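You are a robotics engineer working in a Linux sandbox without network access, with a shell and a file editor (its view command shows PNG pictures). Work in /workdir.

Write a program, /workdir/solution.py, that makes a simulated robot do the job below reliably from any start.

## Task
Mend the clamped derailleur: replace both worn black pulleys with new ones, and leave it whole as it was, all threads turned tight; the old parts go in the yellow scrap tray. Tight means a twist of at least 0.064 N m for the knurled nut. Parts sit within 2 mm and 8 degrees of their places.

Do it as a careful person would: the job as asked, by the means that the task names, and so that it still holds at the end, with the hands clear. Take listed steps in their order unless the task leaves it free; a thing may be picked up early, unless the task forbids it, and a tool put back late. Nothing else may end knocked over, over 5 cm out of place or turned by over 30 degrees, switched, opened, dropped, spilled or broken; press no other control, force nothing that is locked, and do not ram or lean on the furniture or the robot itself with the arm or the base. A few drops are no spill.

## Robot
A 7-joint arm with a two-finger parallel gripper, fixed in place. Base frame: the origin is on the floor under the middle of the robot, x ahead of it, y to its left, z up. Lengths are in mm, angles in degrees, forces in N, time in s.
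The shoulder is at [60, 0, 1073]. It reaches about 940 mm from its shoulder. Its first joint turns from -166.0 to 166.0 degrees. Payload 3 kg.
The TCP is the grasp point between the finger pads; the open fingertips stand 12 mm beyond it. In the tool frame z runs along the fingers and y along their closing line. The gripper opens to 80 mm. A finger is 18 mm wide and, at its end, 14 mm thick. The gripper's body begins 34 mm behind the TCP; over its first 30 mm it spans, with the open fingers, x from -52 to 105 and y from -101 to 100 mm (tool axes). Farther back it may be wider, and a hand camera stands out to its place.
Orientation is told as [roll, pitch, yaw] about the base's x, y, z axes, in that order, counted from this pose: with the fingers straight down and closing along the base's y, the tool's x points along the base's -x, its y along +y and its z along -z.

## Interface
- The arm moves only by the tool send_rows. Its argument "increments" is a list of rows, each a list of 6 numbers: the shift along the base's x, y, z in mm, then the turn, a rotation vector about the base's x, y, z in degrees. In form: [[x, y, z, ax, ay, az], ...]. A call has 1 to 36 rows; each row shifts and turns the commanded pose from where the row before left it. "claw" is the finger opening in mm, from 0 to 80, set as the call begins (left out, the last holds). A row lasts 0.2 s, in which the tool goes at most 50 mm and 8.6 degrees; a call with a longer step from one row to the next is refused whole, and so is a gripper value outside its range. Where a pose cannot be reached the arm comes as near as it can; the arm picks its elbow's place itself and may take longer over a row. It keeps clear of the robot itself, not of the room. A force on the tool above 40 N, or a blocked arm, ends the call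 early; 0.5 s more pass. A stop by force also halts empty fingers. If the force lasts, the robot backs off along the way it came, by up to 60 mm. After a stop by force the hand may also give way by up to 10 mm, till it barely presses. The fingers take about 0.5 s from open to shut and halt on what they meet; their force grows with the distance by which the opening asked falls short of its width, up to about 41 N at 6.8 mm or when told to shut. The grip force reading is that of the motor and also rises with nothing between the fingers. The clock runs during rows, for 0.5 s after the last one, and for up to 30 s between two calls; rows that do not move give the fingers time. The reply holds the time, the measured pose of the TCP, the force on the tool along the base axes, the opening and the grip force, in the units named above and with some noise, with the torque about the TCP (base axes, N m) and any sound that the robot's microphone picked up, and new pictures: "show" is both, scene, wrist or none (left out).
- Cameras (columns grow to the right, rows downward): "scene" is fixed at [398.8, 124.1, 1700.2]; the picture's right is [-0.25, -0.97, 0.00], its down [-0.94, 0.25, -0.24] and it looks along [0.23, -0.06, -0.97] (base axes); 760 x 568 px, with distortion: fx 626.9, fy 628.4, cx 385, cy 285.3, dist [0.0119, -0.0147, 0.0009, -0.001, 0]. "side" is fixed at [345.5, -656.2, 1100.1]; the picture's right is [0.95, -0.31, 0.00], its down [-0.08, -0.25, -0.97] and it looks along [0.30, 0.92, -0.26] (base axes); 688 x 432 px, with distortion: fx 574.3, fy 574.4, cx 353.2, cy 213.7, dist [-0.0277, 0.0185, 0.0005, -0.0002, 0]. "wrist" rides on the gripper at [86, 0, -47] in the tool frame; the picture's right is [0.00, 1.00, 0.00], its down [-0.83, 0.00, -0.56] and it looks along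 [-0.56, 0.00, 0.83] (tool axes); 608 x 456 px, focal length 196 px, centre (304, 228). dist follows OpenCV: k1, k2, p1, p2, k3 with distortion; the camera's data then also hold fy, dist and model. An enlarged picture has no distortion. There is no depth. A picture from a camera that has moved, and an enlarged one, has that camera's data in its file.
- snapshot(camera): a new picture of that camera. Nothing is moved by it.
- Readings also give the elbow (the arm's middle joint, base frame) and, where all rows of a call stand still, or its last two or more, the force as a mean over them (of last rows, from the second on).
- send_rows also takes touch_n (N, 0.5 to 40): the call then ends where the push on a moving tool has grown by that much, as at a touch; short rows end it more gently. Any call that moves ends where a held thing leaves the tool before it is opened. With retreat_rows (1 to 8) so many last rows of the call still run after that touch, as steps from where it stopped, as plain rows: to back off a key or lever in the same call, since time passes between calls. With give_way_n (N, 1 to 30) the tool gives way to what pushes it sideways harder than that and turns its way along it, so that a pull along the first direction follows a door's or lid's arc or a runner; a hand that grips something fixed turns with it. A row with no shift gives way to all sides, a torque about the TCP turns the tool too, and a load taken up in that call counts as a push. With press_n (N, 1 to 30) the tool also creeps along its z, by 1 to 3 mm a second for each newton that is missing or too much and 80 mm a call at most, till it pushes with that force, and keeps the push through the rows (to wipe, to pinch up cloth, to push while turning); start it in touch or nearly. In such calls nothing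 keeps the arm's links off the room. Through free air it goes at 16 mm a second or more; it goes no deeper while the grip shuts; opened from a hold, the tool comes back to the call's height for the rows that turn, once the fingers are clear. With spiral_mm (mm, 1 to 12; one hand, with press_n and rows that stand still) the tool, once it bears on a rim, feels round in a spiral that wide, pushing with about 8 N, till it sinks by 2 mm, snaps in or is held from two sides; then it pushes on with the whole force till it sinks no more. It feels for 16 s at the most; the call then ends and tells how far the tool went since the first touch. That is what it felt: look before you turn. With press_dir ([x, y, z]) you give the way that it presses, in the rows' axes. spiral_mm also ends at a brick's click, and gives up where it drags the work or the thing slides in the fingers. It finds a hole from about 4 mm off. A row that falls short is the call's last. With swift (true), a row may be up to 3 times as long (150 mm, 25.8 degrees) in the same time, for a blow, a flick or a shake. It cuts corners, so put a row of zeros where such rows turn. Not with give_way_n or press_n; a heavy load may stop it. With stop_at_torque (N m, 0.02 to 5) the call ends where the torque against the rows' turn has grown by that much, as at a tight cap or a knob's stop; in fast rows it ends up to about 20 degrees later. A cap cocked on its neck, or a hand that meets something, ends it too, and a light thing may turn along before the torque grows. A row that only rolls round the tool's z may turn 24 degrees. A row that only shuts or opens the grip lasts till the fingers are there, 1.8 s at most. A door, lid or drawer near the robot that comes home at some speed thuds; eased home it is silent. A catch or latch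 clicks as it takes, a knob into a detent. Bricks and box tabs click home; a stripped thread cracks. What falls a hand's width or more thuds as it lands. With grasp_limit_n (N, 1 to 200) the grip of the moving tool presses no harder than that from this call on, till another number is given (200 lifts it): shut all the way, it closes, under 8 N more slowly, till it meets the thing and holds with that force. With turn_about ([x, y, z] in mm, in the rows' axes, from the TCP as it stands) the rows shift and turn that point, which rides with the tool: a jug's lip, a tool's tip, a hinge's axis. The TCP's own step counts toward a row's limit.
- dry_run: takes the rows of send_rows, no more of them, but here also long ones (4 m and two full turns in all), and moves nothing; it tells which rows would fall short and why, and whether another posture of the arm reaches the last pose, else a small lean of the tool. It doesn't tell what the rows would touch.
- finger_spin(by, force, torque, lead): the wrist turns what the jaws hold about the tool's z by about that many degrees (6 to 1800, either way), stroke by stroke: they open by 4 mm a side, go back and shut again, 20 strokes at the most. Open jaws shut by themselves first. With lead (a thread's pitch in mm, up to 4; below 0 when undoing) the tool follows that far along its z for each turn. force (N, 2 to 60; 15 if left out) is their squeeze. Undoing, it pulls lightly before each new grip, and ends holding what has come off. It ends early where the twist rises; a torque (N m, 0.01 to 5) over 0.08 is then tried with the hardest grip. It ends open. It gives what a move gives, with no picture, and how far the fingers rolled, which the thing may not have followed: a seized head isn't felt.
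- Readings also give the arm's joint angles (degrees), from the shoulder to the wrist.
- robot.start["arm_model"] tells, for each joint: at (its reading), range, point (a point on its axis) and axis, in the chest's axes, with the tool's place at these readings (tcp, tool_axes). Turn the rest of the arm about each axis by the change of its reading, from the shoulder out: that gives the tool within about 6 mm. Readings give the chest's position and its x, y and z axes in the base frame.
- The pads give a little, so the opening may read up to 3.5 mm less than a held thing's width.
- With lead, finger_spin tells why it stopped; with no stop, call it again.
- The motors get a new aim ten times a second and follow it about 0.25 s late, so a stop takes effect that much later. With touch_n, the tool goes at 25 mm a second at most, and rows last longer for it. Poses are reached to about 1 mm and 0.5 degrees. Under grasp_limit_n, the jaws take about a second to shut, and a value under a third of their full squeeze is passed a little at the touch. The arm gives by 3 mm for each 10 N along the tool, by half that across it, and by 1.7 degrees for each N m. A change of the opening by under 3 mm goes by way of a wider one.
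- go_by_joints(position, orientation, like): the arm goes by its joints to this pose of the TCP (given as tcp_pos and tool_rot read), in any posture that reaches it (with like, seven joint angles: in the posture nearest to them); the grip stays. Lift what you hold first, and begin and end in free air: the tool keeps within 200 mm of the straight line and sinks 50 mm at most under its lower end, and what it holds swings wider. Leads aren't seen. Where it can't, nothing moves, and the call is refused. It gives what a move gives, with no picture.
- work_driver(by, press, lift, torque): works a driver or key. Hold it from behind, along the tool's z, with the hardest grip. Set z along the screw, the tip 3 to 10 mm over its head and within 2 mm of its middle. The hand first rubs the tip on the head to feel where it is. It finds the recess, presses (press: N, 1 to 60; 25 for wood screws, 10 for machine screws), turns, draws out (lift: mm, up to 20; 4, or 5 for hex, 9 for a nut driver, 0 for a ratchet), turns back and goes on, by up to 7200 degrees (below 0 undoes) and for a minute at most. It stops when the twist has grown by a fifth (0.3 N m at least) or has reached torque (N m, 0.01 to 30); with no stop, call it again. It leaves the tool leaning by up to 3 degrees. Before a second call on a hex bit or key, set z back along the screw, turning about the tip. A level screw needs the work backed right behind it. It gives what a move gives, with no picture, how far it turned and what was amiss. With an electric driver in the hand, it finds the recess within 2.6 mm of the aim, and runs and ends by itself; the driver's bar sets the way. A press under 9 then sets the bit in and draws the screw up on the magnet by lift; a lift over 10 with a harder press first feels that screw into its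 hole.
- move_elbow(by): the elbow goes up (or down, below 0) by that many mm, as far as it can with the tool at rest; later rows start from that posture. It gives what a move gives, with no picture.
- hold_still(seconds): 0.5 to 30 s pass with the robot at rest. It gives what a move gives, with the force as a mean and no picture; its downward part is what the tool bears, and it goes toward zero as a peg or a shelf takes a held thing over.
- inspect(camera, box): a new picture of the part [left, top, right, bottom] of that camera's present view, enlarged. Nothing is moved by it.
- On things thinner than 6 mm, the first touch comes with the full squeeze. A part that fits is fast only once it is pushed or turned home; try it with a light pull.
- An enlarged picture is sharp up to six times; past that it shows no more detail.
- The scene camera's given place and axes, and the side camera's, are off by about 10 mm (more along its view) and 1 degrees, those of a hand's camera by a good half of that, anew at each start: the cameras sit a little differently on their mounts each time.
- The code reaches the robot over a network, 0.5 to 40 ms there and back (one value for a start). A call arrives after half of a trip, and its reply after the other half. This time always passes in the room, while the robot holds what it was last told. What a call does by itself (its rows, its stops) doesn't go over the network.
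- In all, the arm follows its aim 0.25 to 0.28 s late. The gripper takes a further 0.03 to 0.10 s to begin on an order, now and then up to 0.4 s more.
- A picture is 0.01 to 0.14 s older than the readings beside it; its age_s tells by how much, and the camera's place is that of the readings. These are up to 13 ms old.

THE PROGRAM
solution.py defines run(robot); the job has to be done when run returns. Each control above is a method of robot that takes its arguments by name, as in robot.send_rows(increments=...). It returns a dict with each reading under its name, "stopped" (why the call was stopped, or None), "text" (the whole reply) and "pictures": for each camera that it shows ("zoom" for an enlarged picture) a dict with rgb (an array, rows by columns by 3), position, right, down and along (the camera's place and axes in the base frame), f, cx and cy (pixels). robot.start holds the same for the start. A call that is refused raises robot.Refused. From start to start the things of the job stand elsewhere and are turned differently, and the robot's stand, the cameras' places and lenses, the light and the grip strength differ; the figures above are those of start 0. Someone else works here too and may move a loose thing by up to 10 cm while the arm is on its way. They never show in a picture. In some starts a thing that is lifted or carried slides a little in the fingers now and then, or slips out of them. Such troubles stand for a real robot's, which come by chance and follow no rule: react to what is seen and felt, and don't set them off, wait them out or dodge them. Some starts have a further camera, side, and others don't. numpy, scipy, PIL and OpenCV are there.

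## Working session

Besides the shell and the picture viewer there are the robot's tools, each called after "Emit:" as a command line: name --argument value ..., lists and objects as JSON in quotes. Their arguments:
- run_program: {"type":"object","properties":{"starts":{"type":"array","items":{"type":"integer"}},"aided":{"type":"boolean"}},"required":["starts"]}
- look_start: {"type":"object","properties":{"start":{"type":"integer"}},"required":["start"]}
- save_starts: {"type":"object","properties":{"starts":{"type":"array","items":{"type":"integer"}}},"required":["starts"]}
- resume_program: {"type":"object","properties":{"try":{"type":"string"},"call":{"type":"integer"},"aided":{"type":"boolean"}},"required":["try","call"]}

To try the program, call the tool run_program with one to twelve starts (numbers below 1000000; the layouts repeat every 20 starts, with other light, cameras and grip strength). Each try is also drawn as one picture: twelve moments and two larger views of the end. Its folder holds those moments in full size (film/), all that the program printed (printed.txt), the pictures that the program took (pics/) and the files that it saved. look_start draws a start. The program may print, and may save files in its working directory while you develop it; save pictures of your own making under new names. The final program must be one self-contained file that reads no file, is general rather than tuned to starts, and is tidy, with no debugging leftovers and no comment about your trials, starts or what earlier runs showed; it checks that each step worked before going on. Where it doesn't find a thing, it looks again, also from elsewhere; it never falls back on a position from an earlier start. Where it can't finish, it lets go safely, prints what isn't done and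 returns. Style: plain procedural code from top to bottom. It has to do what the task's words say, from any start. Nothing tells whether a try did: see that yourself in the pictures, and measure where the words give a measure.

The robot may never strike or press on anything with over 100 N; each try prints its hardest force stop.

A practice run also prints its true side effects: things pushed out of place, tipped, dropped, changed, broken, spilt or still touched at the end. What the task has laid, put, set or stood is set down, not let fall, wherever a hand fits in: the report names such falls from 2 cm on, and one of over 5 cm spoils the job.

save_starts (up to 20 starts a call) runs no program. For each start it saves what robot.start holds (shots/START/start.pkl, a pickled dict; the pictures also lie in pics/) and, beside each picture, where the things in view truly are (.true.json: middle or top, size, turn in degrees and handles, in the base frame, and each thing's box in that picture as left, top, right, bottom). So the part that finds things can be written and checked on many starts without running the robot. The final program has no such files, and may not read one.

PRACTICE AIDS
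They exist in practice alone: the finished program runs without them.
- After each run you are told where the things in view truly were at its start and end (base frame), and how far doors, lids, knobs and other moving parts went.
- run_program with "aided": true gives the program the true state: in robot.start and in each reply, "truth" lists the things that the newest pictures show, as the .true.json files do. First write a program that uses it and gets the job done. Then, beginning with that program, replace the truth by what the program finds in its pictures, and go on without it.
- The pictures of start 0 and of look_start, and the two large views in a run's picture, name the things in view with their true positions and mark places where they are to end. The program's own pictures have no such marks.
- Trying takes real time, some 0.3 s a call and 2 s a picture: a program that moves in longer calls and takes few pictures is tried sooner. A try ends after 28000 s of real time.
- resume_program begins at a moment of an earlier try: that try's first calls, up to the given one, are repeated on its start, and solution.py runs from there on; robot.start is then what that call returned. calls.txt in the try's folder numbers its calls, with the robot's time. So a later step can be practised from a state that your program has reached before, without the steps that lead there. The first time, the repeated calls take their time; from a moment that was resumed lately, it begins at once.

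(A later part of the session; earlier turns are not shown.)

Emit:
run_program --starts '[25,29,30,31,32,33,34,35,36,37,38,39]' --aided true

```text
start 25: the program ran to its end; ended at 828 s after 581 calls; force stops 0; side effects: none; picture: runs/022_start25/film.png
truly, at the start (base frame, mm): cage plate middle [668.0, 195.0, 795.0], turned -90.0 degrees; new red pulley middle [623.0, 83.0, 762.0], turned -92.0 degrees; new red pulley middle [621.0, 7.0, 762.0], turned -92.0 degrees; knurled nut middle [668.0, 231.0, 798.0], turned -90.0 degrees; knurled nut middle [668.0, 159.0, 798.0], turned -90.0 degrees; worn black pulley middle [668.0, 231.0, 787.0], turned -90.0 degrees; worn black pulley middle [668.0, 159.0, 787.0], turned -90.0 degrees; yellow scrap tray top [677.0, 323.0, 747.0], turned 171.0 degrees; shiny fourteen-tooth sprocket middle [608.0, -90.0, 777.0], turned -90.0 degrees; peg board middle [672.0, 43.0, 751.0], turned -92.0 degrees; shiny eighteen-tooth sprocket middle [656.0, -90.0, 785.0], turned -90.0 degrees; shiny twenty-five-tooth sprocket middle [705.0, -90.0, 799.0], turned -90.0 degrees; slotted block middle [703.0, -90.0, 751.0], turned -90.0 degrees; shiny twenty-two-tooth sprocket middle [752.0, -90.0, 793.0], turned -90.0 degrees; yellow scrap tray middle [677.0, 324.0, 756.0], turned 171.0 degrees; sprocket spacer middle [607.0, -212.0, 767.0], turned -90.0 degrees
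truly, at the end (base frame, mm): cage plate middle [668.0, 195.0, 795.0], turned -90.0 degrees; new red pulley middle [668.0, 231.0, 787.0], turned -98.0 degrees; new red pulley middle [668.0, 159.0, 787.0], turned -114.0 degrees; knurled nut middle [668.0, 231.0, 798.0], turned 7.0 degrees; knurled nut middle [668.0, 159.0, 798.0], turned 7.0 degrees; worn black pulley middle [668.0, 291.0, 753.0], turned 126.0 degrees; worn black pulley middle [676.0, 333.0, 752.0], turned -39.0 degrees; yellow scrap tray top [674.0, 320.0, 747.0], turned 172.0 degrees; yellow scrap tray middle [674.0, 320.0, 756.0], turned 172.0 degrees; peg board middle [672.0, 43.0, 751.0], turned -92.0 degrees; leaflet middle [970.0, 176.0, 873.0], turned -94.0 degrees; shiny twenty-five-tooth sprocket middle [705.0, -90.0, 799.0], turned -90.0 degrees; shiny eighteen-tooth sprocket middle [656.0, -90.0, 785.0], turned -90.0 degrees; shiny twenty-two-tooth sprocket middle [752.0, -90.0, 793.0], turned -90.0 degrees; shiny fourteen-tooth sprocket middle [608.0, -90.0, 777.0], turned -90.0 degrees; shiny thirty-two-tooth sprocket middle [801.0, -90.0, 813.0], turned -90.0 degrees
Done: new pulleys fitted, both nuts tight, worn pulleys in the tray.

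start 29: the program ran to its end; ended at 859 s after 590 calls; force stops 0; side effects: none; picture: runs/022_start29/film.png
truly, at the start (base frame, mm): cage plate middle [370.0, 646.0, 795.0], turned -45.0 degrees; new red pulley middle [345.0, 467.0, 762.0], turned -48.0 degrees; new red pulley middle [395.0, 410.0, 762.0], turned -48.0 degrees; knurled nut middle [344.0, 671.0, 798.0], turned -45.0 degrees; knurled nut middle [395.0, 620.0, 798.0], turned -45.0 degrees; worn black pulley middle [344.0, 671.0, 787.0], turned -45.0 degrees; worn black pulley middle [395.0, 620.0, 787.0], turned -45.0 degrees; yellow scrap tray top [272.0, 699.0, 747.0], turned 152.0 degrees; sprocket spacer middle [614.0, 315.0, 767.0], turned -45.0 degrees; shiny fourteen-tooth sprocket middle [529.0, 402.0, 777.0], turned -45.0 degrees
truly, at the end (base frame, mm): cage plate middle [370.0, 646.0, 795.0], turned -45.0 degrees; new red pulley middle [345.0, 671.0, 787.0], turned -54.0 degrees; new red pulley middle [396.0, 620.0, 787.0], turned -54.0 degrees; knurled nut middle [344.0, 671.0, 798.0], turned 25.0 degrees; knurled nut middle [395.0, 620.0, 798.0], turned 122.0 degrees; worn black pulley middle [247.0, 672.0, 750.0], turned -162.0 degrees; worn black pulley middle [288.0, 710.0, 752.0], turned -42.0 degrees; yellow scrap tray top [270.0, 696.0, 747.0], turned 153.0 degrees; yellow scrap tray middle [270.0, 696.0, 756.0], turned 153.0 degrees; peg board middle [407.0, 472.0, 751.0], turned -48.0 degrees; leaflet middle [613.0, 837.0, 873.0], turned -43.0 degrees; shiny twenty-five-tooth sprocket middle [597.0, 470.0, 799.0], turned -45.0 degrees; shiny eighteen-tooth sprocket middle [563.0, 436.0, 785.0], turned -45.0 degrees; shiny fourteen-tooth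 sprocket middle [529.0, 402.0, 777.0], turned -45.0 degrees; shiny twenty-two-tooth sprocket middle [631.0, 504.0, 793.0], turned -45.0 degrees; shiny thirty-two-tooth sprocket middle [666.0, 538.0, 813.0], turned -45.0 degrees
Done: new pulleys fitted, both nuts tight, worn pulleys in the tray.

start 30: the program ran to its end; ended at 805 s after 537 calls; force stops 1, the hardest at 40 N; side effects: none; picture: runs/022_start30/film.png
truly, at the start (base frame, mm): cage plate middle [618.0, 245.0, 795.0], turned -90.0 degrees; new red pulley middle [549.0, 133.0, 762.0], turned -88.0 degrees; new red pulley middle [551.0, 57.0, 762.0], turned -88.0 degrees; knurled nut middle [618.0, 281.0, 798.0], turned -90.0 degrees; knurled nut middle [618.0, 209.0, 798.0], turned -90.0 degrees; worn black pulley middle [618.0, 281.0, 787.0], turned -90.0 degrees; worn black pulley middle [618.0, 209.0, 787.0], turned -90.0 degrees; yellow scrap tray top [658.0, 400.0, 744.0], turned -90.0 degrees; peg board middle [600.0, 97.0, 751.0], turned -88.0 degrees; yellow scrap tray middle [658.0, 400.0, 753.0], turned -90.0 degrees
truly, at the end (base frame, mm): cage plate middle [618.0, 246.0, 795.0], turned -90.0 degrees; new red pulley middle [617.0, 281.0, 787.0], turned -47.0 degrees; new red pulley middle [618.0, 209.0, 787.0], turned -130.0 degrees; knurled nut middle [618.0, 281.0, 798.0], turned 77.0 degrees; knurled nut middle [467.0, 296.0, 745.0], turned -45.0 degrees; worn black pulley middle [683.0, 392.0, 748.0], turned -90.0 degrees; worn black pulley middle [643.0, 392.0, 749.0], turned -89.0 degrees; yellow scrap tray top [661.0, 400.0, 744.0], turned -90.0 degrees; yellow scrap tray middle [661.0, 400.0, 753.0], turned -90.0 degrees; peg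 board middle [600.0, 97.0, 751.0], turned -88.0 degrees; leaflet middle [908.0, 205.0, 873.0], turned -96.0 degrees; shiny twenty-five-tooth sprocket middle [655.0, -40.0, 799.0], turned -90.0 degrees; shiny twenty-two-tooth sprocket middle [702.0, -40.0, 793.0], turned -90.0 degrees; shiny thirty-two-tooth sprocket middle [751.0, -40.0, 813.0], turned -90.0 degrees; shiny eighteen-tooth sprocket middle [606.0, -40.0, 785.0], turned -90.0 degrees; slotted block middle [653.0, -40.0, 751.0], turned -90.0 degrees
The knurled nut slipped out of the fingers; looking for it.
Stopped: a nut is down, but does not get tight. Not done: screw the nuts on and tighten them; check the tray.

start 31: the program ran to its end; ended at 820 s after 571 calls; force stops 0; side effects: none; picture: runs/022_start31/film.png
truly, at the start (base frame, mm): cage plate middle [668.0, 245.0, 795.0], turned -90.0 degrees; new red pulley middle [622.0, 133.0, 762.0], turned -90.0 degrees; new red pulley middle [622.0, 57.0, 762.0], turned -90.0 degrees; knurled nut middle [668.0, 281.0, 798.0], turned -90.0 degrees; knurled nut middle [668.0, 209.0, 798.0], turned -90.0 degrees; worn black pulley middle [668.0, 281.0, 787.0], turned -90.0 degrees; worn black pulley middle [668.0, 209.0, 787.0], turned -90.0 degrees; yellow scrap tray top [708.0, 400.0, 744.0], turned -90.0 degrees
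truly, at the end (base frame, mm): cage plate middle [668.0, 246.0, 795.0], turned -90.0 degrees; new red pulley middle [668.0, 281.0, 787.0], turned -49.0 degrees; new red pulley middle [668.0, 209.0, 787.0], turned -115.0 degrees; knurled nut middle [668.0, 281.0, 798.0], turned 11.0 degrees; knurled nut middle [668.0, 209.0, 798.0], turned 7.0 degrees; worn black pulley middle [732.0, 392.0, 748.0], turned -90.0 degrees; worn black pulley middle [694.0, 392.0, 749.0], turned -89.0 degrees; yellow scrap tray top [712.0, 401.0, 744.0], turned -90.0 degrees; yellow scrap tray middle [712.0, 401.0, 753.0], turned -90.0 degrees; peg board middle [672.0, 94.0, 751.0], turned -90.0 degrees; leaflet middle [948.0, 157.0, 873.0], turned -91.0 degrees; shiny twenty-five-tooth sprocket middle [705.0, -40.0, 799.0], turned -90.0 degrees; shiny eighteen-tooth sprocket middle [656.0, -40.0, 785.0], turned -90.0 degrees; shiny twenty-two-tooth sprocket middle [752.0, -40.0, 793.0], turned -90.0 degrees; shiny fourteen-tooth sprocket middle [608.0, -40.0, 777.0], turned -90.0 degrees; shiny thirty-two-tooth sprocket middle [801.0, -40.0, 813.0], turned -90.0 degrees
Done: new pulleys fitted, both nuts tight, worn pulleys in the tray.

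start 32: the program ran to its end; ended at 810 s after 573 calls; force stops 0; side effects: none; picture: runs/022_start32/film.png
truly, at the start (base frame, mm): cage plate middle [618.0, 395.0, 795.0], turned -90.0 degrees; new red pulley middle [579.0, 283.0, 762.0], turned -84.0 degrees; new red pulley middle [588.0, 208.0, 762.0], turned -84.0 degrees; knurled nut middle [618.0, 431.0, 798.0], turned -90.0 degrees; knurled nut middle [618.0, 359.0, 798.0], turned -90.0 degrees; worn black pulley middle [618.0, 431.0, 787.0], turned -90.0 degrees; worn black pulley middle [618.0, 359.0, 787.0], turned -90.0 degrees; yellow scrap tray top [571.0, 498.0, 747.0], turned 98.0 degrees; shiny fourteen-tooth sprocket middle [558.0, 110.0, 777.0], turned -90.0 degrees; shiny eighteen-tooth sprocket middle [606.0, 110.0, 785.0], turned -90.0 degrees; shiny twenty-five-tooth sprocket middle [655.0, 110.0, 799.0], turned -90.0 degrees; sprocket spacer middle [557.0, -12.0, 767.0], turned -90.0 degrees; slotted block middle [653.0, 110.0, 751.0], turned -90.0 degrees; sprocket spacer middle [621.0, -12.0, 767.0], turned -90.0 degrees; peg board middle [633.0, 251.0, 751.0], turned -84.0 degrees; shiny twenty-two-tooth sprocket middle [702.0, 110.0, 793.0], turned -90.0 degrees
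truly, at the end (base frame, mm): cage plate middle [618.0, 395.0, 795.0], turned -90.0 degrees; new red pulley middle [618.0, 359.0, 787.0], turned -49.0 degrees; new red pulley middle [618.0, 431.0, 787.0], turned 102.0 degrees; knurled nut middle [618.0, 431.0, 798.0], turned -33.0 degrees; knurled nut middle [618.0, 359.0, 798.0], turned -4.0 degrees; worn black pulley middle [537.0, 495.0, 751.0], turned 138.0 degrees; worn black pulley middle [589.0, 508.0, 751.0], turned -105.0 degrees; yellow scrap tray top [570.0, 496.0, 747.0], turned 98.0 degrees; yellow scrap tray middle [569.0, 497.0, 756.0], turned 98.0 degrees; peg board middle [633.0, 251.0, 751.0], turned -84.0 degrees; leaflet middle [916.0, 380.0, 873.0], turned -94.0 degrees; shiny twenty-five-tooth sprocket middle [655.0, 110.0, 799.0], turned -90.0 degrees; shiny eighteen-tooth sprocket middle [606.0, 110.0, 785.0], turned -90.0 degrees; shiny fourteen-tooth sprocket middle [558.0, 110.0, 777.0], turned -90.0 degrees; shiny twenty-two-tooth sprocket middle [702.0, 110.0, 793.0], turned -90.0 degrees; slotted block middle [653.0, 110.0, 751.0], turned -90.0 degrees
Done: new pulleys fitted, both nuts tight, worn pulleys in the tray.

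start 33: the program ran to its end; ended at 842 s after 587 calls; force stops 0; side effects: none; picture: runs/022_start33/film.png
truly, at the start (base frame, mm): cage plate middle [618.0, 295.0, 795.0], turned -90.0 degrees; new red pulley middle [620.0, 190.0, 762.0], turned -89.0 degrees; new red pulley middle [621.0, 114.0, 762.0], turned -89.0 degrees; knurled nut middle [618.0, 331.0, 798.0], turned -90.0 degrees; knurled nut middle [618.0, 259.0, 798.0], turned -90.0 degrees; worn black pulley middle [618.0, 331.0, 787.0], turned -90.0 degrees; worn black pulley middle [618.0, 259.0, 787.0], turned -90.0 degrees; yellow scrap tray top [658.0, 450.0, 744.0], turned -90.0 degrees; shiny fourteen-tooth sprocket middle [558.0, 10.0, 777.0], turned -90.0 degrees; shiny eighteen-tooth sprocket middle [606.0, 10.0, 785.0], turned -90.0 degrees; shiny twenty-five-tooth sprocket middle [655.0, 10.0, 799.0], turned -90.0 degrees; sprocket spacer middle [557.0, -112.0, 767.0], turned -90.0 degrees; shiny twenty-two-tooth sprocket middle [702.0, 10.0, 793.0], turned -90.0 degrees; slotted block middle [653.0, 10.0, 751.0], turned -90.0 degrees; sprocket spacer middle [621.0, -112.0, 767.0], turned -90.0 degrees; shiny thirty-two-tooth sprocket middle [751.0, 10.0, 813.0], turned -90.0 degrees
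truly, at the end (base frame, mm): cage plate middle [618.0, 295.0, 795.0], turned -90.0 degrees; new red pulley middle [618.0, 331.0, 787.0], turned -49.0 degrees; new red pulley middle [618.0, 259.0, 787.0], turned 82.0 degrees; knurled nut middle [618.0, 331.0, 798.0], turned 7.0 degrees; knurled nut middle [618.0, 259.0, 798.0], turned 7.0 degrees; worn black pulley middle [684.0, 442.0, 748.0], turned -91.0 degrees; worn black pulley middle [645.0, 441.0, 749.0], turned -90.0 degrees; yellow scrap tray top [665.0, 450.0, 744.0], turned -90.0 degrees; yellow scrap tray middle [665.0, 450.0, 753.0], turned -90.0 degrees; leaflet middle [907.0, 294.0, 873.0], turned -93.0 degrees; peg board middle [671.0, 153.0, 751.0], turned -89.0 degrees; shiny twenty-five-tooth sprocket middle [655.0, 10.0, 799.0], turned -90.0 degrees; shiny eighteen-tooth sprocket middle [606.0, 10.0, 785.0], turned -90.0 degrees; shiny twenty-two-tooth sprocket middle [702.0, 10.0, 793.0], turned -90.0 degrees; shiny fourteen-tooth sprocket middle [558.0, 10.0, 777.0], turned -90.0 degrees; shiny thirty-two-tooth sprocket middle [751.0, 10.0, 813.0], turned -90.0 degrees
Done: new pulleys fitted, both nuts tight, worn pulleys in the tray.

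start 34: the program ran to its end; ended at 788 s after 555 calls; force stops 0; side effects: none; picture: runs/022_start34/film.png
truly, at the start (base frame, mm): cage plate middle [618.0, 195.0, 795.0], turned -90.0 degrees; new red pulley middle [547.0, 96.0, 762.0], turned -100.0 degrees; new red pulley middle [534.0, 22.0, 762.0], turned -100.0 degrees; knurled nut middle [618.0, 231.0, 798.0], turned -90.0 degrees; knurled nut middle [618.0, 159.0, 798.0], turned -90.0 degrees; worn black pulley middle [618.0, 231.0, 787.0], turned -90.0 degrees; worn black pulley middle [618.0, 159.0, 787.0], turned -90.0 degrees; yellow scrap tray top [658.0, 350.0, 744.0], turned -90.0 degrees; peg board middle [590.0, 50.0, 751.0], turned -100.0 degrees; shiny fourteen-tooth sprocket middle [558.0, -90.0, 777.0], turned -90.0 degrees; shiny eighteen-tooth sprocket middle [606.0, -90.0, 785.0], turned -90.0 degrees; shiny twenty-five-tooth sprocket middle [655.0, -90.0, 799.0], turned -90.0 degrees
truly, at the end (base frame, mm): cage plate middle [618.0, 195.0, 795.0], turned -90.0 degrees; new red pulley middle [618.0, 232.0, 787.0], turned -65.0 degrees; new red pulley middle [618.0, 159.0, 787.0], turned -147.0 degrees; knurled nut middle [618.0, 231.0, 798.0], turned 2.0 degrees; knurled nut middle [618.0, 159.0, 798.0], turned 8.0 degrees; worn black pulley middle [629.0, 341.0, 748.0], turned -121.0 degrees; worn black pulley middle [669.0, 338.0, 749.0], turned -92.0 degrees; yellow scrap tray top [653.0, 349.0, 744.0], turned -92.0 degrees; yellow scrap tray middle [653.0, 349.0, 753.0], turned -92.0 degrees; leaflet middle [888.0, 125.0, 873.0], turned -91.0 degrees; peg board middle [590.0, 50.0, 751.0], turned -100.0 degrees; shiny twenty-five-tooth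 sprocket middle [655.0, -90.0, 799.0], turned -90.0 degrees; shiny eighteen-tooth sprocket middle [606.0, -90.0, 785.0], turned -90.0 degrees; shiny twenty-two-tooth sprocket middle [702.0, -90.0, 793.0], turned -90.0 degrees; shiny thirty-two-tooth sprocket middle [751.0, -90.0, 813.0], turned -90.0 degrees; shiny fourteen-tooth sprocket middle [558.0, -90.0, 777.0], turned -90.0 degrees
Done: new pulleys fitted, both nuts tight, worn pulleys in the tray.

start 35: the program ran to its end; ended at 820 s after 572 calls; force stops 0; side effects: none; picture: runs/022_start35/film.png
truly, at the start (base frame, mm): cage plate middle [540.0, -334.0, 795.0], turned -135.0 degrees; new red pulley middle [349.0, -290.0, 762.0], turned -100.0 degrees; new red pulley middle [336.0, -365.0, 762.0], turned -100.0 degrees; knurled nut middle [565.0, -309.0, 798.0], turned -135.0 degrees; knurled nut middle [514.0, -360.0, 798.0], turned -135.0 degrees; worn black pulley middle [565.0, -309.0, 787.0], turned -135.0 degrees; worn black pulley middle [514.0, -360.0, 787.0], turned -135.0 degrees; yellow scrap tray top [677.0, -253.0, 744.0], turned -135.0 degrees; yellow scrap tray middle [677.0, -253.0, 753.0], turned -135.0 degrees; peg board middle [391.0, -336.0, 751.0], turned -100.0 degrees
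truly, at the end (base frame, mm): cage plate middle [539.0, -334.0, 795.0], turned -135.0 degrees; new red pulley middle [565.0, -309.0, 787.0], turned -94.0 degrees; new red pulley middle [514.0, -360.0, 787.0], turned -176.0 degrees; knurled nut middle [565.0, -309.0, 798.0], turned -38.0 degrees; knurled nut middle [514.0, -360.0, 798.0], turned -26.0 degrees; worn black pulley middle [688.0, -276.0, 748.0], turned -135.0 degrees; worn black pulley middle [661.0, -246.0, 749.0], turned -135.0 degrees; yellow scrap tray top [680.0, -255.0, 744.0], turned -135.0 degrees; yellow scrap tray middle [680.0, -255.0, 753.0], turned -135.0 degrees; peg board middle [391.0, -336.0, 751.0], turned -100.0 degrees; leaflet middle [705.0, -559.0, 873.0], turned -130.0 degrees; shiny twenty-five-tooth sprocket middle [364.0, -562.0, 799.0], turned -135.0 degrees; shiny eighteen-tooth sprocket middle [330.0, -528.0, 785.0], turned -135.0 degrees; shiny twenty-two-tooth sprocket middle [398.0, -596.0, 793.0], turned -135.0 degrees; shiny fourteen-tooth sprocket middle [295.0, -493.0, 777.0], turned -135.0 degrees; shiny thirty-two-tooth sprocket middle [432.0, -630.0, 813.0], turned -135.0 degrees
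Done: new pulleys fitted, both nuts tight, worn pulleys in the tray.

start 36: the program ran to its end; ended at 840 s after 586 calls; force stops 0; side effects: none; picture: runs/022_start36/film.png
truly, at the start (base frame, mm): cage plate middle [370.0, 646.0, 795.0], turned -45.0 degrees; new red pulley middle [422.0, 558.0, 762.0], turned -49.0 degrees; new red pulley middle [472.0, 500.0, 762.0], turned -49.0 degrees; knurled nut middle [344.0, 671.0, 798.0], turned -45.0 degrees; knurled nut middle [395.0, 620.0, 798.0], turned -45.0 degrees; worn black pulley middle [344.0, 671.0, 787.0], turned -45.0 degrees; worn black pulley middle [395.0, 620.0, 787.0], turned -45.0 degrees; yellow scrap tray top [272.0, 734.0, 747.0], turned 30.0 degrees
truly, at the end (base frame, mm): cage plate middle [370.0, 645.0, 795.0], turned -45.0 degrees; new red pulley middle [345.0, 671.0, 787.0], turned -20.0 degrees; new red pulley middle [396.0, 620.0, 787.0], turned -36.0 degrees; knurled nut middle [344.0, 671.0, 798.0], turned 52.0 degrees; knurled nut middle [395.0, 620.0, 798.0], turned 50.0 degrees; worn black pulley middle [278.0, 704.0, 754.0], turned -178.0 degrees; worn black pulley middle [264.0, 725.0, 753.0], turned 28.0 degrees; yellow scrap tray top [272.0, 729.0, 747.0], turned 32.0 degrees; yellow scrap tray middle [271.0, 730.0, 756.0], turned 32.0 degrees; peg board middle [485.0, 562.0, 751.0], turned -49.0 degrees; leaflet middle [623.0, 818.0, 873.0], turned -49.0 degrees; shiny twenty-five-tooth sprocket middle [597.0, 470.0, 799.0], turned -45.0 degrees; shiny eighteen-tooth sprocket middle [563.0, 436.0, 785.0], turned -45.0 degrees; shiny fourteen-tooth sprocket middle [529.0, 402.0, 777.0], turned -45.0 degrees; shiny twenty-two-tooth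 sprocket middle [631.0, 504.0, 793.0], turned -45.0 degrees; slotted block middle [596.0, 469.0, 751.0], turned -45.0 degrees
Done: new pulleys fitted, both nuts tight, worn pulleys in the tray.

start 37: the program ran to its end; ended at 852 s after 606 calls; force stops 0; side effects: none; picture: runs/022_start37/film.png
truly, at the start (base frame, mm): cage plate middle [668.0, 245.0, 795.0], turned -90.0 degrees; new red pulley middle [623.0, 148.0, 762.0], turned -95.0 degrees; new red pulley middle [616.0, 72.0, 762.0], turned -95.0 degrees; knurled nut middle [668.0, 281.0, 798.0], turned -90.0 degrees; knurled nut middle [668.0, 209.0, 798.0], turned -90.0 degrees; worn black pulley middle [668.0, 281.0, 787.0], turned -90.0 degrees; worn black pulley middle [668.0, 209.0, 787.0], turned -90.0 degrees; yellow scrap tray top [708.0, 400.0, 744.0], turned -90.0 degrees; shiny fourteen-tooth sprocket middle [608.0, -40.0, 777.0], turned -90.0 degrees; sprocket spacer middle [607.0, -162.0, 767.0], turned -90.0 degrees; shiny eighteen-tooth sprocket middle [656.0, -40.0, 785.0], turned -90.0 degrees; sprocket spacer middle [671.0, -162.0, 767.0], turned -90.0 degrees; shiny twenty-five-tooth sprocket middle [705.0, -40.0, 799.0], turned -90.0 degrees; lockring middle [603.0, -250.0, 747.0], turned -90.0 degrees; peg board middle [703.0, -162.0, 754.0], turned -90.0 degrees; shiny twenty-two-tooth sprocket middle [752.0, -40.0, 793.0], turned -90.0 degrees
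truly, at the end (base frame, mm): cage plate middle [668.0, 245.0, 795.0], turned -90.0 degrees; new red pulley middle [668.0, 281.0, 787.0], turned -65.0 degrees; new red pulley middle [668.0, 209.0, 787.0], turned -131.0 degrees; knurled nut middle [668.0, 281.0, 798.0], turned 9.0 degrees; knurled nut middle [668.0, 209.0, 798.0], turned -6.0 degrees; worn black pulley middle [732.0, 393.0, 748.0], turned -91.0 degrees; worn black pulley middle [694.0, 393.0, 749.0], turned -90.0 degrees; yellow scrap tray top [711.0, 401.0, 744.0], turned -90.0 degrees; yellow scrap tray middle [711.0, 401.0, 753.0], turned -90.0 degrees; peg board middle [669.0, 105.0, 751.0], turned -96.0 degrees; leaflet middle [954.0, 184.0, 873.0], turned -86.0 degrees; shiny twenty-five-tooth sprocket middle [705.0, -40.0, 799.0], turned -90.0 degrees; shiny eighteen-tooth sprocket middle [656.0, -40.0, 785.0], turned -90.0 degrees; shiny twenty-two-tooth sprocket middle [752.0, -40.0, 793.0], turned -90.0 degrees; shiny fourteen-tooth sprocket middle [608.0, -40.0, 777.0], turned -90.0 degrees; shiny thirty-two-tooth sprocket middle [801.0, -40.0, 813.0], turned -90.0 degrees
Done: new pulleys fitted, both nuts tight, worn pulleys in the tray.

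start 38: the program ran to its end; ended at 831 s after 577 calls; force stops 1, the hardest at 40 N; side effects: none; picture: runs/022_start38/film.png
truly, at the start (base frame, mm): cage plate middle [718.0, 295.0, 795.0], turned -90.0 degrees; new red pulley middle [679.0, 192.0, 762.0], turned -90.0 degrees; new red pulley middle [680.0, 116.0, 762.0], turned -90.0 degrees; knurled nut middle [718.0, 331.0, 798.0], turned -90.0 degrees; knurled nut middle [718.0, 259.0, 798.0], turned -90.0 degrees; worn black pulley middle [718.0, 331.0, 787.0], turned -90.0 degrees; worn black pulley middle [718.0, 259.0, 787.0], turned -90.0 degrees; yellow scrap tray top [610.0, 310.0, 747.0], turned 54.0 degrees; yellow scrap tray middle [609.0, 310.0, 756.0], turned 54.0 degrees
truly, at the end (base frame, mm): cage plate middle [718.0, 295.0, 795.0], turned -90.0 degrees; new red pulley middle [718.0, 332.0, 787.0], turned -49.0 degrees; new red pulley middle [718.0, 259.0, 787.0], turned -115.0 degrees; knurled nut middle [718.0, 331.0, 798.0], turned 10.0 degrees; knurled nut middle [718.0, 259.0, 798.0], turned -30.0 degrees; worn black pulley middle [590.0, 326.0, 750.0], turned -81.0 degrees; worn black pulley middle [632.0, 298.0, 752.0], turned -169.0 degrees; yellow scrap tray top [613.0, 312.0, 747.0], turned 54.0 degrees; yellow scrap tray middle [613.0, 312.0, 756.0], turned 54.0 degrees; peg board middle [729.0, 154.0, 751.0], turned -90.0 degrees; shiny fourteen-tooth sprocket middle [658.0, 10.0, 777.0], turned -90.0 degrees; shiny eighteen-tooth sprocket middle [706.0, 10.0, 785.0], turned -90.0 degrees; shiny twenty-five-tooth sprocket middle [755.0, 10.0, 799.0], turned -90.0 degrees; slotted block middle [753.0, 10.0, 751.0], turned -90.0 degrees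; shiny twenty-two-tooth sprocket middle [802.0, 10.0, 793.0], turned -90.0 degrees; shiny thirty-two-tooth sprocket middle [851.0, 10.0, 813.0], turned -90.0 degrees
Done: new pulleys fitted, both nuts tight, worn pulleys in the tray.

start 39: the program ran to its end; ended at 859 s after 592 calls; force stops 0; side effects: none; picture: runs/022_start39/film.png
truly, at the start (base frame, mm): cage plate middle [299.0, 646.0, 795.0], turned -45.0 degrees; new red pulley middle [334.0, 528.0, 762.0], turned -45.0 degrees; new red pulley middle [388.0, 474.0, 762.0], turned -45.0 degrees; knurled nut middle [274.0, 671.0, 798.0], turned -45.0 degrees; knurled nut middle [325.0, 620.0, 798.0], turned -45.0 degrees; worn black pulley middle [274.0, 671.0, 787.0], turned -45.0 degrees; worn black pulley middle [325.0, 620.0, 787.0], turned -45.0 degrees; yellow scrap tray top [223.0, 755.0, 747.0], turned -91.0 degrees; peg board middle [396.0, 537.0, 751.0], turned -45.0 degrees; yellow scrap tray middle [222.0, 755.0, 756.0], turned -91.0 degrees
truly, at the end (base frame, mm): cage plate middle [299.0, 645.0, 795.0], turned -45.0 degrees; new red pulley middle [273.0, 671.0, 787.0], turned -20.0 degrees; new red pulley middle [325.0, 621.0, 787.0], turned -86.0 degrees; knurled nut middle [274.0, 671.0, 798.0], turned 54.0 degrees; knurled nut middle [325.0, 620.0, 798.0], turned 80.0 degrees; worn black pulley middle [257.0, 756.0, 752.0], turned 140.0 degrees; worn black pulley middle [200.0, 748.0, 751.0], turned 96.0 degrees; yellow scrap tray top [224.0, 755.0, 747.0], turned -91.0 degrees; yellow scrap tray middle [223.0, 755.0, 756.0], turned -91.0 degrees; peg board middle [397.0, 537.0, 751.0], turned -45.0 degrees; leaflet middle [511.0, 859.0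, 873.0], turned -41.0 degrees; shiny twenty-five-tooth sprocket middle [527.0, 470.0, 799.0], turned -45.0 degrees; shiny eighteen-tooth sprocket middle [492.0, 436.0, 785.0], turned -45.0 degrees; shiny fourteen-tooth sprocket middle [458.0, 402.0, 777.0], turned -45.0 degrees; shiny twenty-two-tooth sprocket middle [560.0, 504.0, 793.0], turned -45.0 degrees; slotted block middle [525.0, 469.0, 751.0], turned -45.0 degrees
Done: new pulleys fitted, both nuts tight, worn pulleys in the tray.
```

```bash
cd /workdir; python3 ev.py 022 | grep -v "slip_on (.*the tool went since" | cut -c1-170; sed -n '/^#4[0-9][0-9] /,$p' runs/022_start30/log.txt | grep -n "" | sed -n '1,400p' | grep -E "start_thread|slip_on|PRINT|sits|strokes|screw_on" | sed -E 's/^[0-9]+://; s/ r \S+ \S+ / y/; s/ g .* j2 \S+//' | cut -c1-150 | tail -100
```

```text
022_start25 cpu 58.57
   #3 take_stock/find_derailleur/move (632.1,177.7,968.7) y-144.4 F[1, 0, 0] w29.9 out of reach, approached as far as the arm can: row 18 (row 18: joint 
   #406 bring/pick/move (516.4,191.8,752.5) y0.8 F[0, 0, 0] w27.8 stopped in row 8: touch
022_start29 cpu 58.8
022_start30 cpu 56.7
   #184 park/set_down/move (467.4,294.6,752.5) y90.0 F[0, 0, 0] w13.8 stopped in row 6: the force on the tool passed its limit at 40 N (the 
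   #400 PRINT The knurled nut slipped out of the fingers; looking for it.
   #534 PRINT Stopped: a nut is down, but does not get tight. Not done: screw the nuts on and tigh
022_start31 cpu 57.87
022_start32 cpu 57.24
022_start33 cpu 57.74
022_start34 cpu 57.92
022_start35 cpu 59.39
022_start36 cpu 60.05
   #174    measure_grip [-0.67, -0.01, -12.51] [0.14, -2.58, -179.73]
022_start37 cpu 58.32
   #200 bring/pick/move (669.7,246.8,805.4) y90.0 F[1, 0, 0] w19.1 stopped in row 8: touch
   #206    measure_grip [-2.17, 0.04, -15.0] [-0.53, -0.42, -0.14]
022_start38 cpu 58.68
   #402 bring/pick/move (513.3,263.6,752.5) y1.9 F[0, -1, -1] w27.8 stopped in row 8: the force on the tool passed its limit at 40 N (the 
022_start39 cpu 64.62
   #203    measure_grip [0.36, -0.12, -16.91] [0.05, -0.03, -0.14]
#436 start_thread/rise/move 620.4 617.4 280.7 812.7 y45.1 F -0.7 0.5 0.0 Mz 0.03 w 13.9 stopped in row 6: touch | 0.0 0.0 6.0
    start_thread left nut True
#437 bring/screw_on/open_to 621.4 617.6 279.8 812.7 y45.1 F 0.08 0.02 -0.1 Mz 0.02 w 20.9 | 0.0 0.0 0.0
#438 bring/screw_on/move 624.1 617.3 280.7 810.6 y135.0 F 0.8 -1.2 -0.1 Mz -0.02 w 20.9 | 0.17 1.42 -1.29
#439 bring/screw_on/strokes 625.9 617.7 281.1 810.8 y44.8 F 2.1 1.8 -0.1 Mz -0.03 w 14.0 | 0.0 0.0 -0.45
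#440 bring/screw_on/strokes 627.9 617.7 281.4 811.1 y135.6 F 0.3 -0.1 -1.0 Mz 0.0 w 20.6 | 0.28 0.31 0.74
#441 bring/screw_on/strokes 629.7 618.2 281.6 811.3 y45.0 F 0.8 0.4 2.6 Mz 0.01 w 13.6 | 0.0 0.0 -0.45
#442 bring/screw_on/strokes 632.1 617.3 282.2 811.3 y135.8 F -0.6 0.0 0.8 Mz 0.02 w 20.5 | 0.04 -0.11 0.32
#443 bring/screw_on/strokes 634.0 618.0 281.4 812.1 y45.1 F 1.6 1.4 0.1 Mz 0.03 w 13.9 | 0.0 0.0 -0.45
#444 bring/screw_on/strokes 635.9 617.7 281.1 811.4 y135.8 F 0.9 -0.8 0.3 Mz 0.02 w 20.4 | 0.28 -0.59 0.08
#445 bring/screw_on/strokes 637.7 618.1 281.3 811.0 y45.2 F 1.2 -0.6 -0.4 Mz 0.02 w 13.7 | 0.0 0.0 -0.45
#446 bring/screw_on/strokes 639.6 618.0 281.1 810.6 y135.8 F 0.8 0.9 -0.1 Mz 0.01 w 20.7 | 0.04 0.07 -0.1
#447 bring/screw_on/strokes 641.4 617.8 280.7 810.8 y44.7 F -1.1 -0.5 -0.2 Mz 0.0 w 13.7 | 0.0 0.0 -0.45
#448 bring/screw_on/strokes 643.4 618.7 280.6 810.7 y135.8 F -1.0 -0.5 -0.6 Mz 0.03 w 20.6 | -0.14 0.07 0.26
#449 bring/screw_on/strokes 645.2 617.8 280.6 810.7 y45.4 F -1.1 1.1 0.3 Mz 0.03 w 13.8 | 0.0 0.0 -0.45
#450 bring/screw_on/strokes 647.2 616.9 281.4 810.7 y135.6 F -0.1 -0.1 -0.1 Mz -0.01 w 20.6 | -0.56 0.37 0.08
#451 bring/screw_on/strokes 648.9 618.1 281.9 810.3 y44.8 F 0.1 -0.5 1.4 Mz -0.01 w 13.5 | 0.0 0.0 -0.45
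#452 bring/screw_on/strokes 650.9 617.8 281.8 809.2 y136.2 F 0.9 0.5 0.1 Mz 0.01 w 20.8 | 0.52 -0.11 -0.04
#453 bring/screw_on/strokes 652.6 617.6 281.8 809.4 y45.5 F -0.2 -2.0 0.6 Mz 0.02 w 13.8 | 0.0 0.0 -0.45
#454 bring/screw_on/strokes 654.6 617.4 281.6 809.9 y135.7 F 0.6 0.6 0.0 Mz -0.02 w 21.0 | -0.02 -0.35 0.74
#455 bring/screw_on/strokes 656.5 618.2 281.5 810.2 y45.1 F 0.1 0.0 -0.5 Mz -0.02 w 13.5 | 0.0 0.0 -0.45
#456 bring/screw_on/strokes 658.3 617.7 280.3 809.8 y135.3 F -0.9 -0.9 -1.1 Mz 0.0 w 20.7 | 0.22 -0.23 0.2
#457 bring/screw_on/strokes 660.3 617.7 280.6 810.1 y44.8 F 0.3 -0.4 0.1 Mz -0.04 w 13.7 | 0.0 0.0 -0.45
#458 bring/screw_on/strokes 662.4 619.2 281.8 809.8 y135.7 F 0.4 -0.7 0.8 Mz -0.01 w 20.7 | 0.04 0.55 0.14
#459 bring/screw_on/strokes 664.2 618.2 281.5 809.4 y45.3 F -0.7 -2.2 -0.9 Mz 0.0 w 13.8 | 0.0 0.0 -0.45
#460 bring/screw_on/strokes 666.1 616.8 280.7 809.6 y135.8 F -0.6 -0.5 -0.2 Mz -0.05 w 20.8 | -0.86 -0.35 0.02
#461 bring/screw_on/strokes 667.9 617.2 280.9 809.6 y45.2 F 0.7 0.9 0.2 Mz 0.0 w 13.8 | 0.0 0.0 -0.45
#462 bring/screw_on/strokes 670.1 617.5 281.6 808.8 y135.3 F -0.1 -0.5 0.2 Mz 0.01 w 20.7 | 0.58 0.31 0.02
#463 bring/screw_on/strokes 671.8 617.8 282.0 808.3 y44.8 F 0.7 -0.6 0.4 Mz -0.04 w 14.3 | 0.0 0.0 -0.45
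#464 bring/screw_on/strokes 673.8 617.5 281.5 808.5 y135.6 F 0.8 -0.7 -0.4 Mz 0.0 w 21.1 | 0.16 -0.23 0.38
#465 bring/screw_on/strokes 675.5 617.8 281.4 808.8 y45.1 F 0.2 -0.4 -0.1 Mz -0.01 w 13.9 | 0.0 0.0 -0.45
#466 bring/screw_on/strokes 677.6 618.7 280.6 810.1 y135.5 F 0.7 -0.7 0.4 Mz 0.0 w 20.9 | 0.16 -0.17 0.44
#467 bring/screw_on/strokes 679.4 618.2 281.3 809.0 y44.9 F -0.6 -0.1 2.3 Mz 0.0 w 13.9 | 0.0 0.0 -0.45
#468 bring/screw_on/strokes 681.1 617.4 281.9 807.3 y135.8 F 0.3 -0.7 0.6 Mz -0.01 w 20.8 | -0.56 0.37 -0.64
#469 bring/screw_on/strokes 682.9 618.2 281.2 807.5 y45.2 F 1.0 0.9 0.0 Mz 0.01 w 13.9 | 0.0 0.0 -0.45
#470 bring/screw_on/strokes 684.9 618.8 281.7 807.9 y135.7 F -0.5 -0.9 -0.6 Mz -0.02 w 20.8 | 0.22 -0.41 0.92
#471 bring/screw_on/strokes 686.7 618.4 281.2 808.1 y45.3 F 0.1 0.7 0.8 Mz -0.02 w 14.0 | 0.0 0.0 -0.45
#472 bring/screw_on/strokes 688.7 617.1 281.2 808.2 y135.6 F 0.3 -0.8 -0.9 Mz 0.0 w 21.2 | -0.62 -0.29 0.44
#473 bring/screw_on/strokes 690.5 617.9 281.4 808.7 y45.1 F 1.3 1.9 0.0 Mz 0.0 w 14.1 | 0.0 0.0 -0.45
#474 bring/screw_on/strokes 692.5 617.4 281.2 808.3 y135.7 F -0.3 -0.3 0.4 Mz 0.01 w 20.9 | 0.4 0.01 0.14
#475 bring/screw_on/strokes 694.2 617.8 281.0 807.9 y44.8 F 1.4 3.1 2.2 Mz -0.01 w 14.0 | 0.0 0.0 -0.45
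#476 bring/screw_on/strokes 696.2 617.6 281.7 807.8 y135.9 F 0.0 -0.2 -0.4 Mz -0.05 w 21.1 | 0.22 0.01 -0.04
#477 bring/screw_on/strokes 697.9 617.9 281.1 807.6 y45.3 F 0.1 0.2 0.3 Mz 0.01 w 14.0 | 0.0 0.0 -0.45
#478 bring/screw_on/strokes 699.7 618.2 280.1 807.8 y135.8 F 1.3 -0.3 -0.3 Mz -0.04 w 20.7 | 0.1 -0.29 0.14
#479 bring/screw_on/strokes 701.6 617.7 280.7 807.2 y45.2 F -0.3 0.4 -0.9 Mz -0.03 w 13.9 | 0.0 0.0 -0.45
#480 bring/screw_on/strokes 703.8 617.3 280.9 807.6 y135.6 F 0.2 -0.8 0.8 Mz 0.0 w 20.9 | -0.26 0.67 0.02
#481 bring/screw_on/strokes 705.6 617.9 281.5 806.8 y44.9 F -0.7 0.1 -0.7 Mz 0.01 w 13.9 | 0.0 0.0 -0.45
#482 bring/screw_on/strokes 707.5 617.0 282.3 807.0 y136.0 F 0.5 -0.1 0.1 Mz -0.02 w 20.8 | 0.28 0.19 0.22
#483 bring/screw_on/strokes 709.3 618.2 281.8 806.9 y45.3 F -0.2 0.2 1.4 Mz 0.02 w 14.0 | 0.0 0.0 -0.45
#484 bring/screw_on/strokes 711.2 619.5 280.4 807.3 y135.7 F 0.2 -0.1 0.6 Mz -0.05 w 20.9 | 0.46 -0.65 0.58
#485 bring/screw_on/strokes 713.0 617.6 280.4 806.8 y44.9 F -3.1 -0.9 -0.1 Mz -0.01 w 13.9 | 0.0 0.0 -0.45
#486 bring/screw_on/strokes 715.0 616.9 281.0 807.0 y135.8 F 0.0 -0.3 0.2 Mz -0.01 w 20.9 | -1.04 0.49 0.4
#487 bring/screw_on/strokes 716.9 617.6 281.8 807.1 y45.1 F 1.3 0.6 0.9 Mz 0.02 w 13.9 | 0.0 0.0 -0.45
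#488 bring/screw_on/strokes 718.9 617.5 281.3 808.1 y136.0 F -1.4 0.8 0.3 Mz -0.01 w 21.1 | 0.52 0.13 0.58
#489 bring/screw_on/strokes 720.7 617.9 280.9 807.8 y45.1 F -1.3 0.6 3.1 Mz 0.02 w 13.9 | 0.0 0.0 -0.45
#490 bring/screw_on/strokes 722.7 618.0 281.0 807.4 y136.1 F 0.3 -1.2 -0.2 Mz -0.03 w 21.0 | 0.16 -0.05 -0.08
#491 bring/screw_on/strokes 724.5 617.8 281.6 806.3 y45.3 F 0.2 0.0 0.3 Mz -0.01 w 13.9 | 0.0 0.0 -0.45
#492 bring/screw_on/strokes 726.6 617.8 281.3 806.8 y135.1 F 0.6 -0.2 0.0 Mz -0.01 w 21.1 | -0.14 0.13 0.34
#493 bring/screw_on/strokes 728.4 618.4 281.4 806.7 y45.1 F -0.2 0.0 1.4 Mz -0.03 w 13.8 | 0.0 0.0 -0.45
#494 bring/screw_on/strokes 730.4 617.8 280.9 806.8 y135.6 F -0.1 0.6 -0.8 Mz 0.01 w 20.9 | -0.02 -0.05 0.7
#495 bring/screw_on/strokes 732.1 618.0 281.9 806.8 y45.1 F -0.3 -1.2 0.0 Mz 0.02 w 14.0 | 0.0 0.0 -0.45
#496 bring/screw_on/strokes 734.2 618.8 281.5 806.9 y135.4 F 0.7 0.9 -0.5 Mz -0.01 w 20.7 | -0.02 0.19 0.7
#497 bring/screw_on/strokes 735.9 618.4 281.7 807.3 y45.0 F 0.4 -1.2 2.2 Mz -0.03 w 13.9 | 0.0 0.0 -0.45
#498 bring/screw_on/strokes 738.0 616.8 281.6 807.8 y135.4 F -0.1 0.6 -0.3 Mz -0.03 w 20.7 | -0.62 -0.17 0.64
#499 bring/screw_on/strokes 739.7 618.1 281.5 807.3 y44.9 F 1.1 -0.7 0.5 Mz -0.03 w 13.7 | 0.0 0.0 -0.45
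#500 bring/screw_on/strokes 741.8 617.7 282.1 807.0 y135.8 F 0.5 -0.6 -0.3 Mz 0.0 w 21.2 | 0.58 -0.23 0.1
#501 bring/screw_on/strokes 743.8 618.0 281.7 806.4 y45.4 F -0.3 -0.4 -0.7 Mz 0.03 w 14.1 | 0.0 0.0 -0.45
#502 bring/screw_on/strokes 745.5 618.0 280.9 807.0 y135.5 F 0.3 0.3 -0.8 Mz 0.0 w 21.0 | 0.04 -0.53 0.58
#503 bring/screw_on/strokes 747.3 618.1 280.7 807.2 y44.9 F -0.7 0.3 -0.4 Mz -0.01 w 14.1 | 0.0 0.0 -0.45
#504 bring/screw_on/strokes 749.2 618.1 280.8 807.9 y136.0 F -0.5 -0.3 -0.1 Mz -0.04 w 21.0 | -0.14 0.19 0.58
#505 bring/screw_on/strokes 751.0 618.3 280.8 807.7 y45.2 F -0.3 0.1 -0.1 Mz -0.02 w 13.7 | 0.0 0.0 -0.45
#506 bring/screw_on/strokes 752.9 617.9 281.8 807.3 y135.9 F -0.5 -0.4 -0.1 Mz -0.04 w 21.0 | -0.2 0.25 0.04
#507 bring/screw_on/strokes 754.7 617.7 281.3 807.0 y45.1 F -0.1 -0.3 0.4 Mz 0.02 w 13.9 | 0.0 0.0 -0.45
#508 bring/screw_on/strokes 756.6 617.2 281.0 807.0 y135.7 F -0.2 0.1 0.5 Mz -0.04 w 21.0 | -0.08 -0.35 0.4
#509 bring/screw_on/strokes 758.5 618.3 281.1 806.9 y45.0 F 2.1 2.0 0.3 Mz 0.01 w 13.8 | 0.0 0.0 -0.45
#510 bring/screw_on/strokes 760.9 617.9 281.5 807.5 y135.9 F -0.2 0.0 0.4 Mz 0.01 w 20.8 | 0.34 0.13 0.58
#511 bring/screw_on/strokes 762.6 618.3 280.9 807.0 y45.3 F -0.1 0.8 0.6 Mz -0.02 w 14.1 | 0.0 0.0 -0.45
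#512 bring/screw_on/strokes 764.6 618.2 280.6 807.3 y135.5 F 0.6 -0.2 -0.1 Mz -0.01 w 21.0 | -0.08 -0.17 0.28
#513 bring/screw_on/strokes 766.4 618.3 280.9 807.0 y44.8 F 0.5 0.4 -0.1 Mz -0.01 w 14.2 | 0.0 0.0 -0.45
#514 bring/screw_on/strokes 768.3 617.7 282.0 807.8 y135.9 F -0.2 0.7 -0.3 Mz 0.04 w 21.1 | -0.26 0.37 0.4
#515 bring/screw_on/strokes 770.1 618.5 281.6 807.7 y45.0 F 2.3 1.1 0.1 Mz 0.02 w 13.8 | 0.0 0.0 -0.45
#516 bring/screw_on/strokes 772.2 617.7 280.3 807.2 y135.6 F 0.0 0.0 -0.1 Mz -0.02 w 21.1 | 0.04 -0.47 0.1
#517 bring/screw_on/strokes 774.0 617.5 281.2 807.0 y45.3 F -0.4 0.0 2.5 Mz 0.0 w 14.1 | 0.0 0.0 -0.45
#518 bring/screw_on/strokes 776.0 617.7 282.1 807.2 y135.7 F 0.1 -0.5 -0.4 Mz -0.01 w 20.9 | 0.04 0.55 0.46
#519 bring/screw_on/strokes 777.8 618.0 281.0 806.9 y45.1 F -0.6 1.7 -0.6 Mz 0.01 w 13.8 | 0.0 0.0 -0.45
#520 bring/screw_on/strokes 779.7 617.0 281.6 808.1 y135.8 F 0.8 1.0 0.1 Mz 0.0 w 20.9 | 0.04 -0.53 0.46
#521 bring/screw_on/strokes 781.5 617.4 280.8 807.6 y45.0 F 1.2 -0.1 2.6 Mz -0.04 w 13.8 | 0.0 0.0 -0.45
#522 bring/screw_on/strokes 783.4 618.7 280.8 806.6 y135.9 F -0.1 -0.1 -1.0 Mz 0.01 w 21.1 | 0.46 -0.23 -0.08
#523 bring/screw_on/strokes 785.2 618.2 281.0 806.6 y45.1 F -3.8 -1.1 1.3 Mz 0.02 w 14.1 | 0.0 0.0 -0.45
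#524 bring/screw_on/strokes 787.2 617.1 281.1 806.5 y135.9 F -1.0 0.1 0.4 Mz 0.04 w 21.0 | -0.56 0.25 0.82
#525 bring/screw_on/strokes 788.9 617.9 281.8 806.6 y45.2 F -0.4 -0.8 -0.4 Mz 0.0 w 13.9 | 0.0 0.0 -0.45
#526 bring/screw_on/strokes 791.0 617.4 281.5 807.2 y135.8 F -0.8 1.2 0.4 Mz 0.01 w 20.9 | 0.4 0.07 0.88
#527 bring/screw_on/strokes 792.7 617.8 280.9 806.6 y45.0 F -1.3 -0.6 -0.3 Mz 0.01 w 13.9 | 0.0 0.0 -0.45
#528 bring/screw_on/open_to 793.9 617.8 280.9 806.6 y45.1 F -0.13 -0.23 0.1 Mz -0.01 w 21.0 | 0.0 0.0 0.0
#529 screw_on/rise/move 794.8 617.8 281.0 832.3 y45.1 F 0.1 0.2 1.0 Mz 0.0 w 21.0 | 0.0 0.0 25.0
#533 screw_on/sits/move 799.3 662.1 280.2 852.4 y0.1 F -0.7 1.3 -0.3 Mz 0.0 w 21.0 | 45.07 -0.4 20.31
#534 screw_on/sits/look 800.0 662.2 280.1 852.8 y0.2 F 0.01 0.03 0.16 Mz -0.01 w 21.0 | 0.0 0.0 0.0
#535 screw_on/sits/look PIC
    sits left nut True [0.18, -0.46, 0.04] 0.29
PRINT Stopped: a nut is down, but does not get tight. Not done: screw the nuts on and tighten them; check the tray.
```

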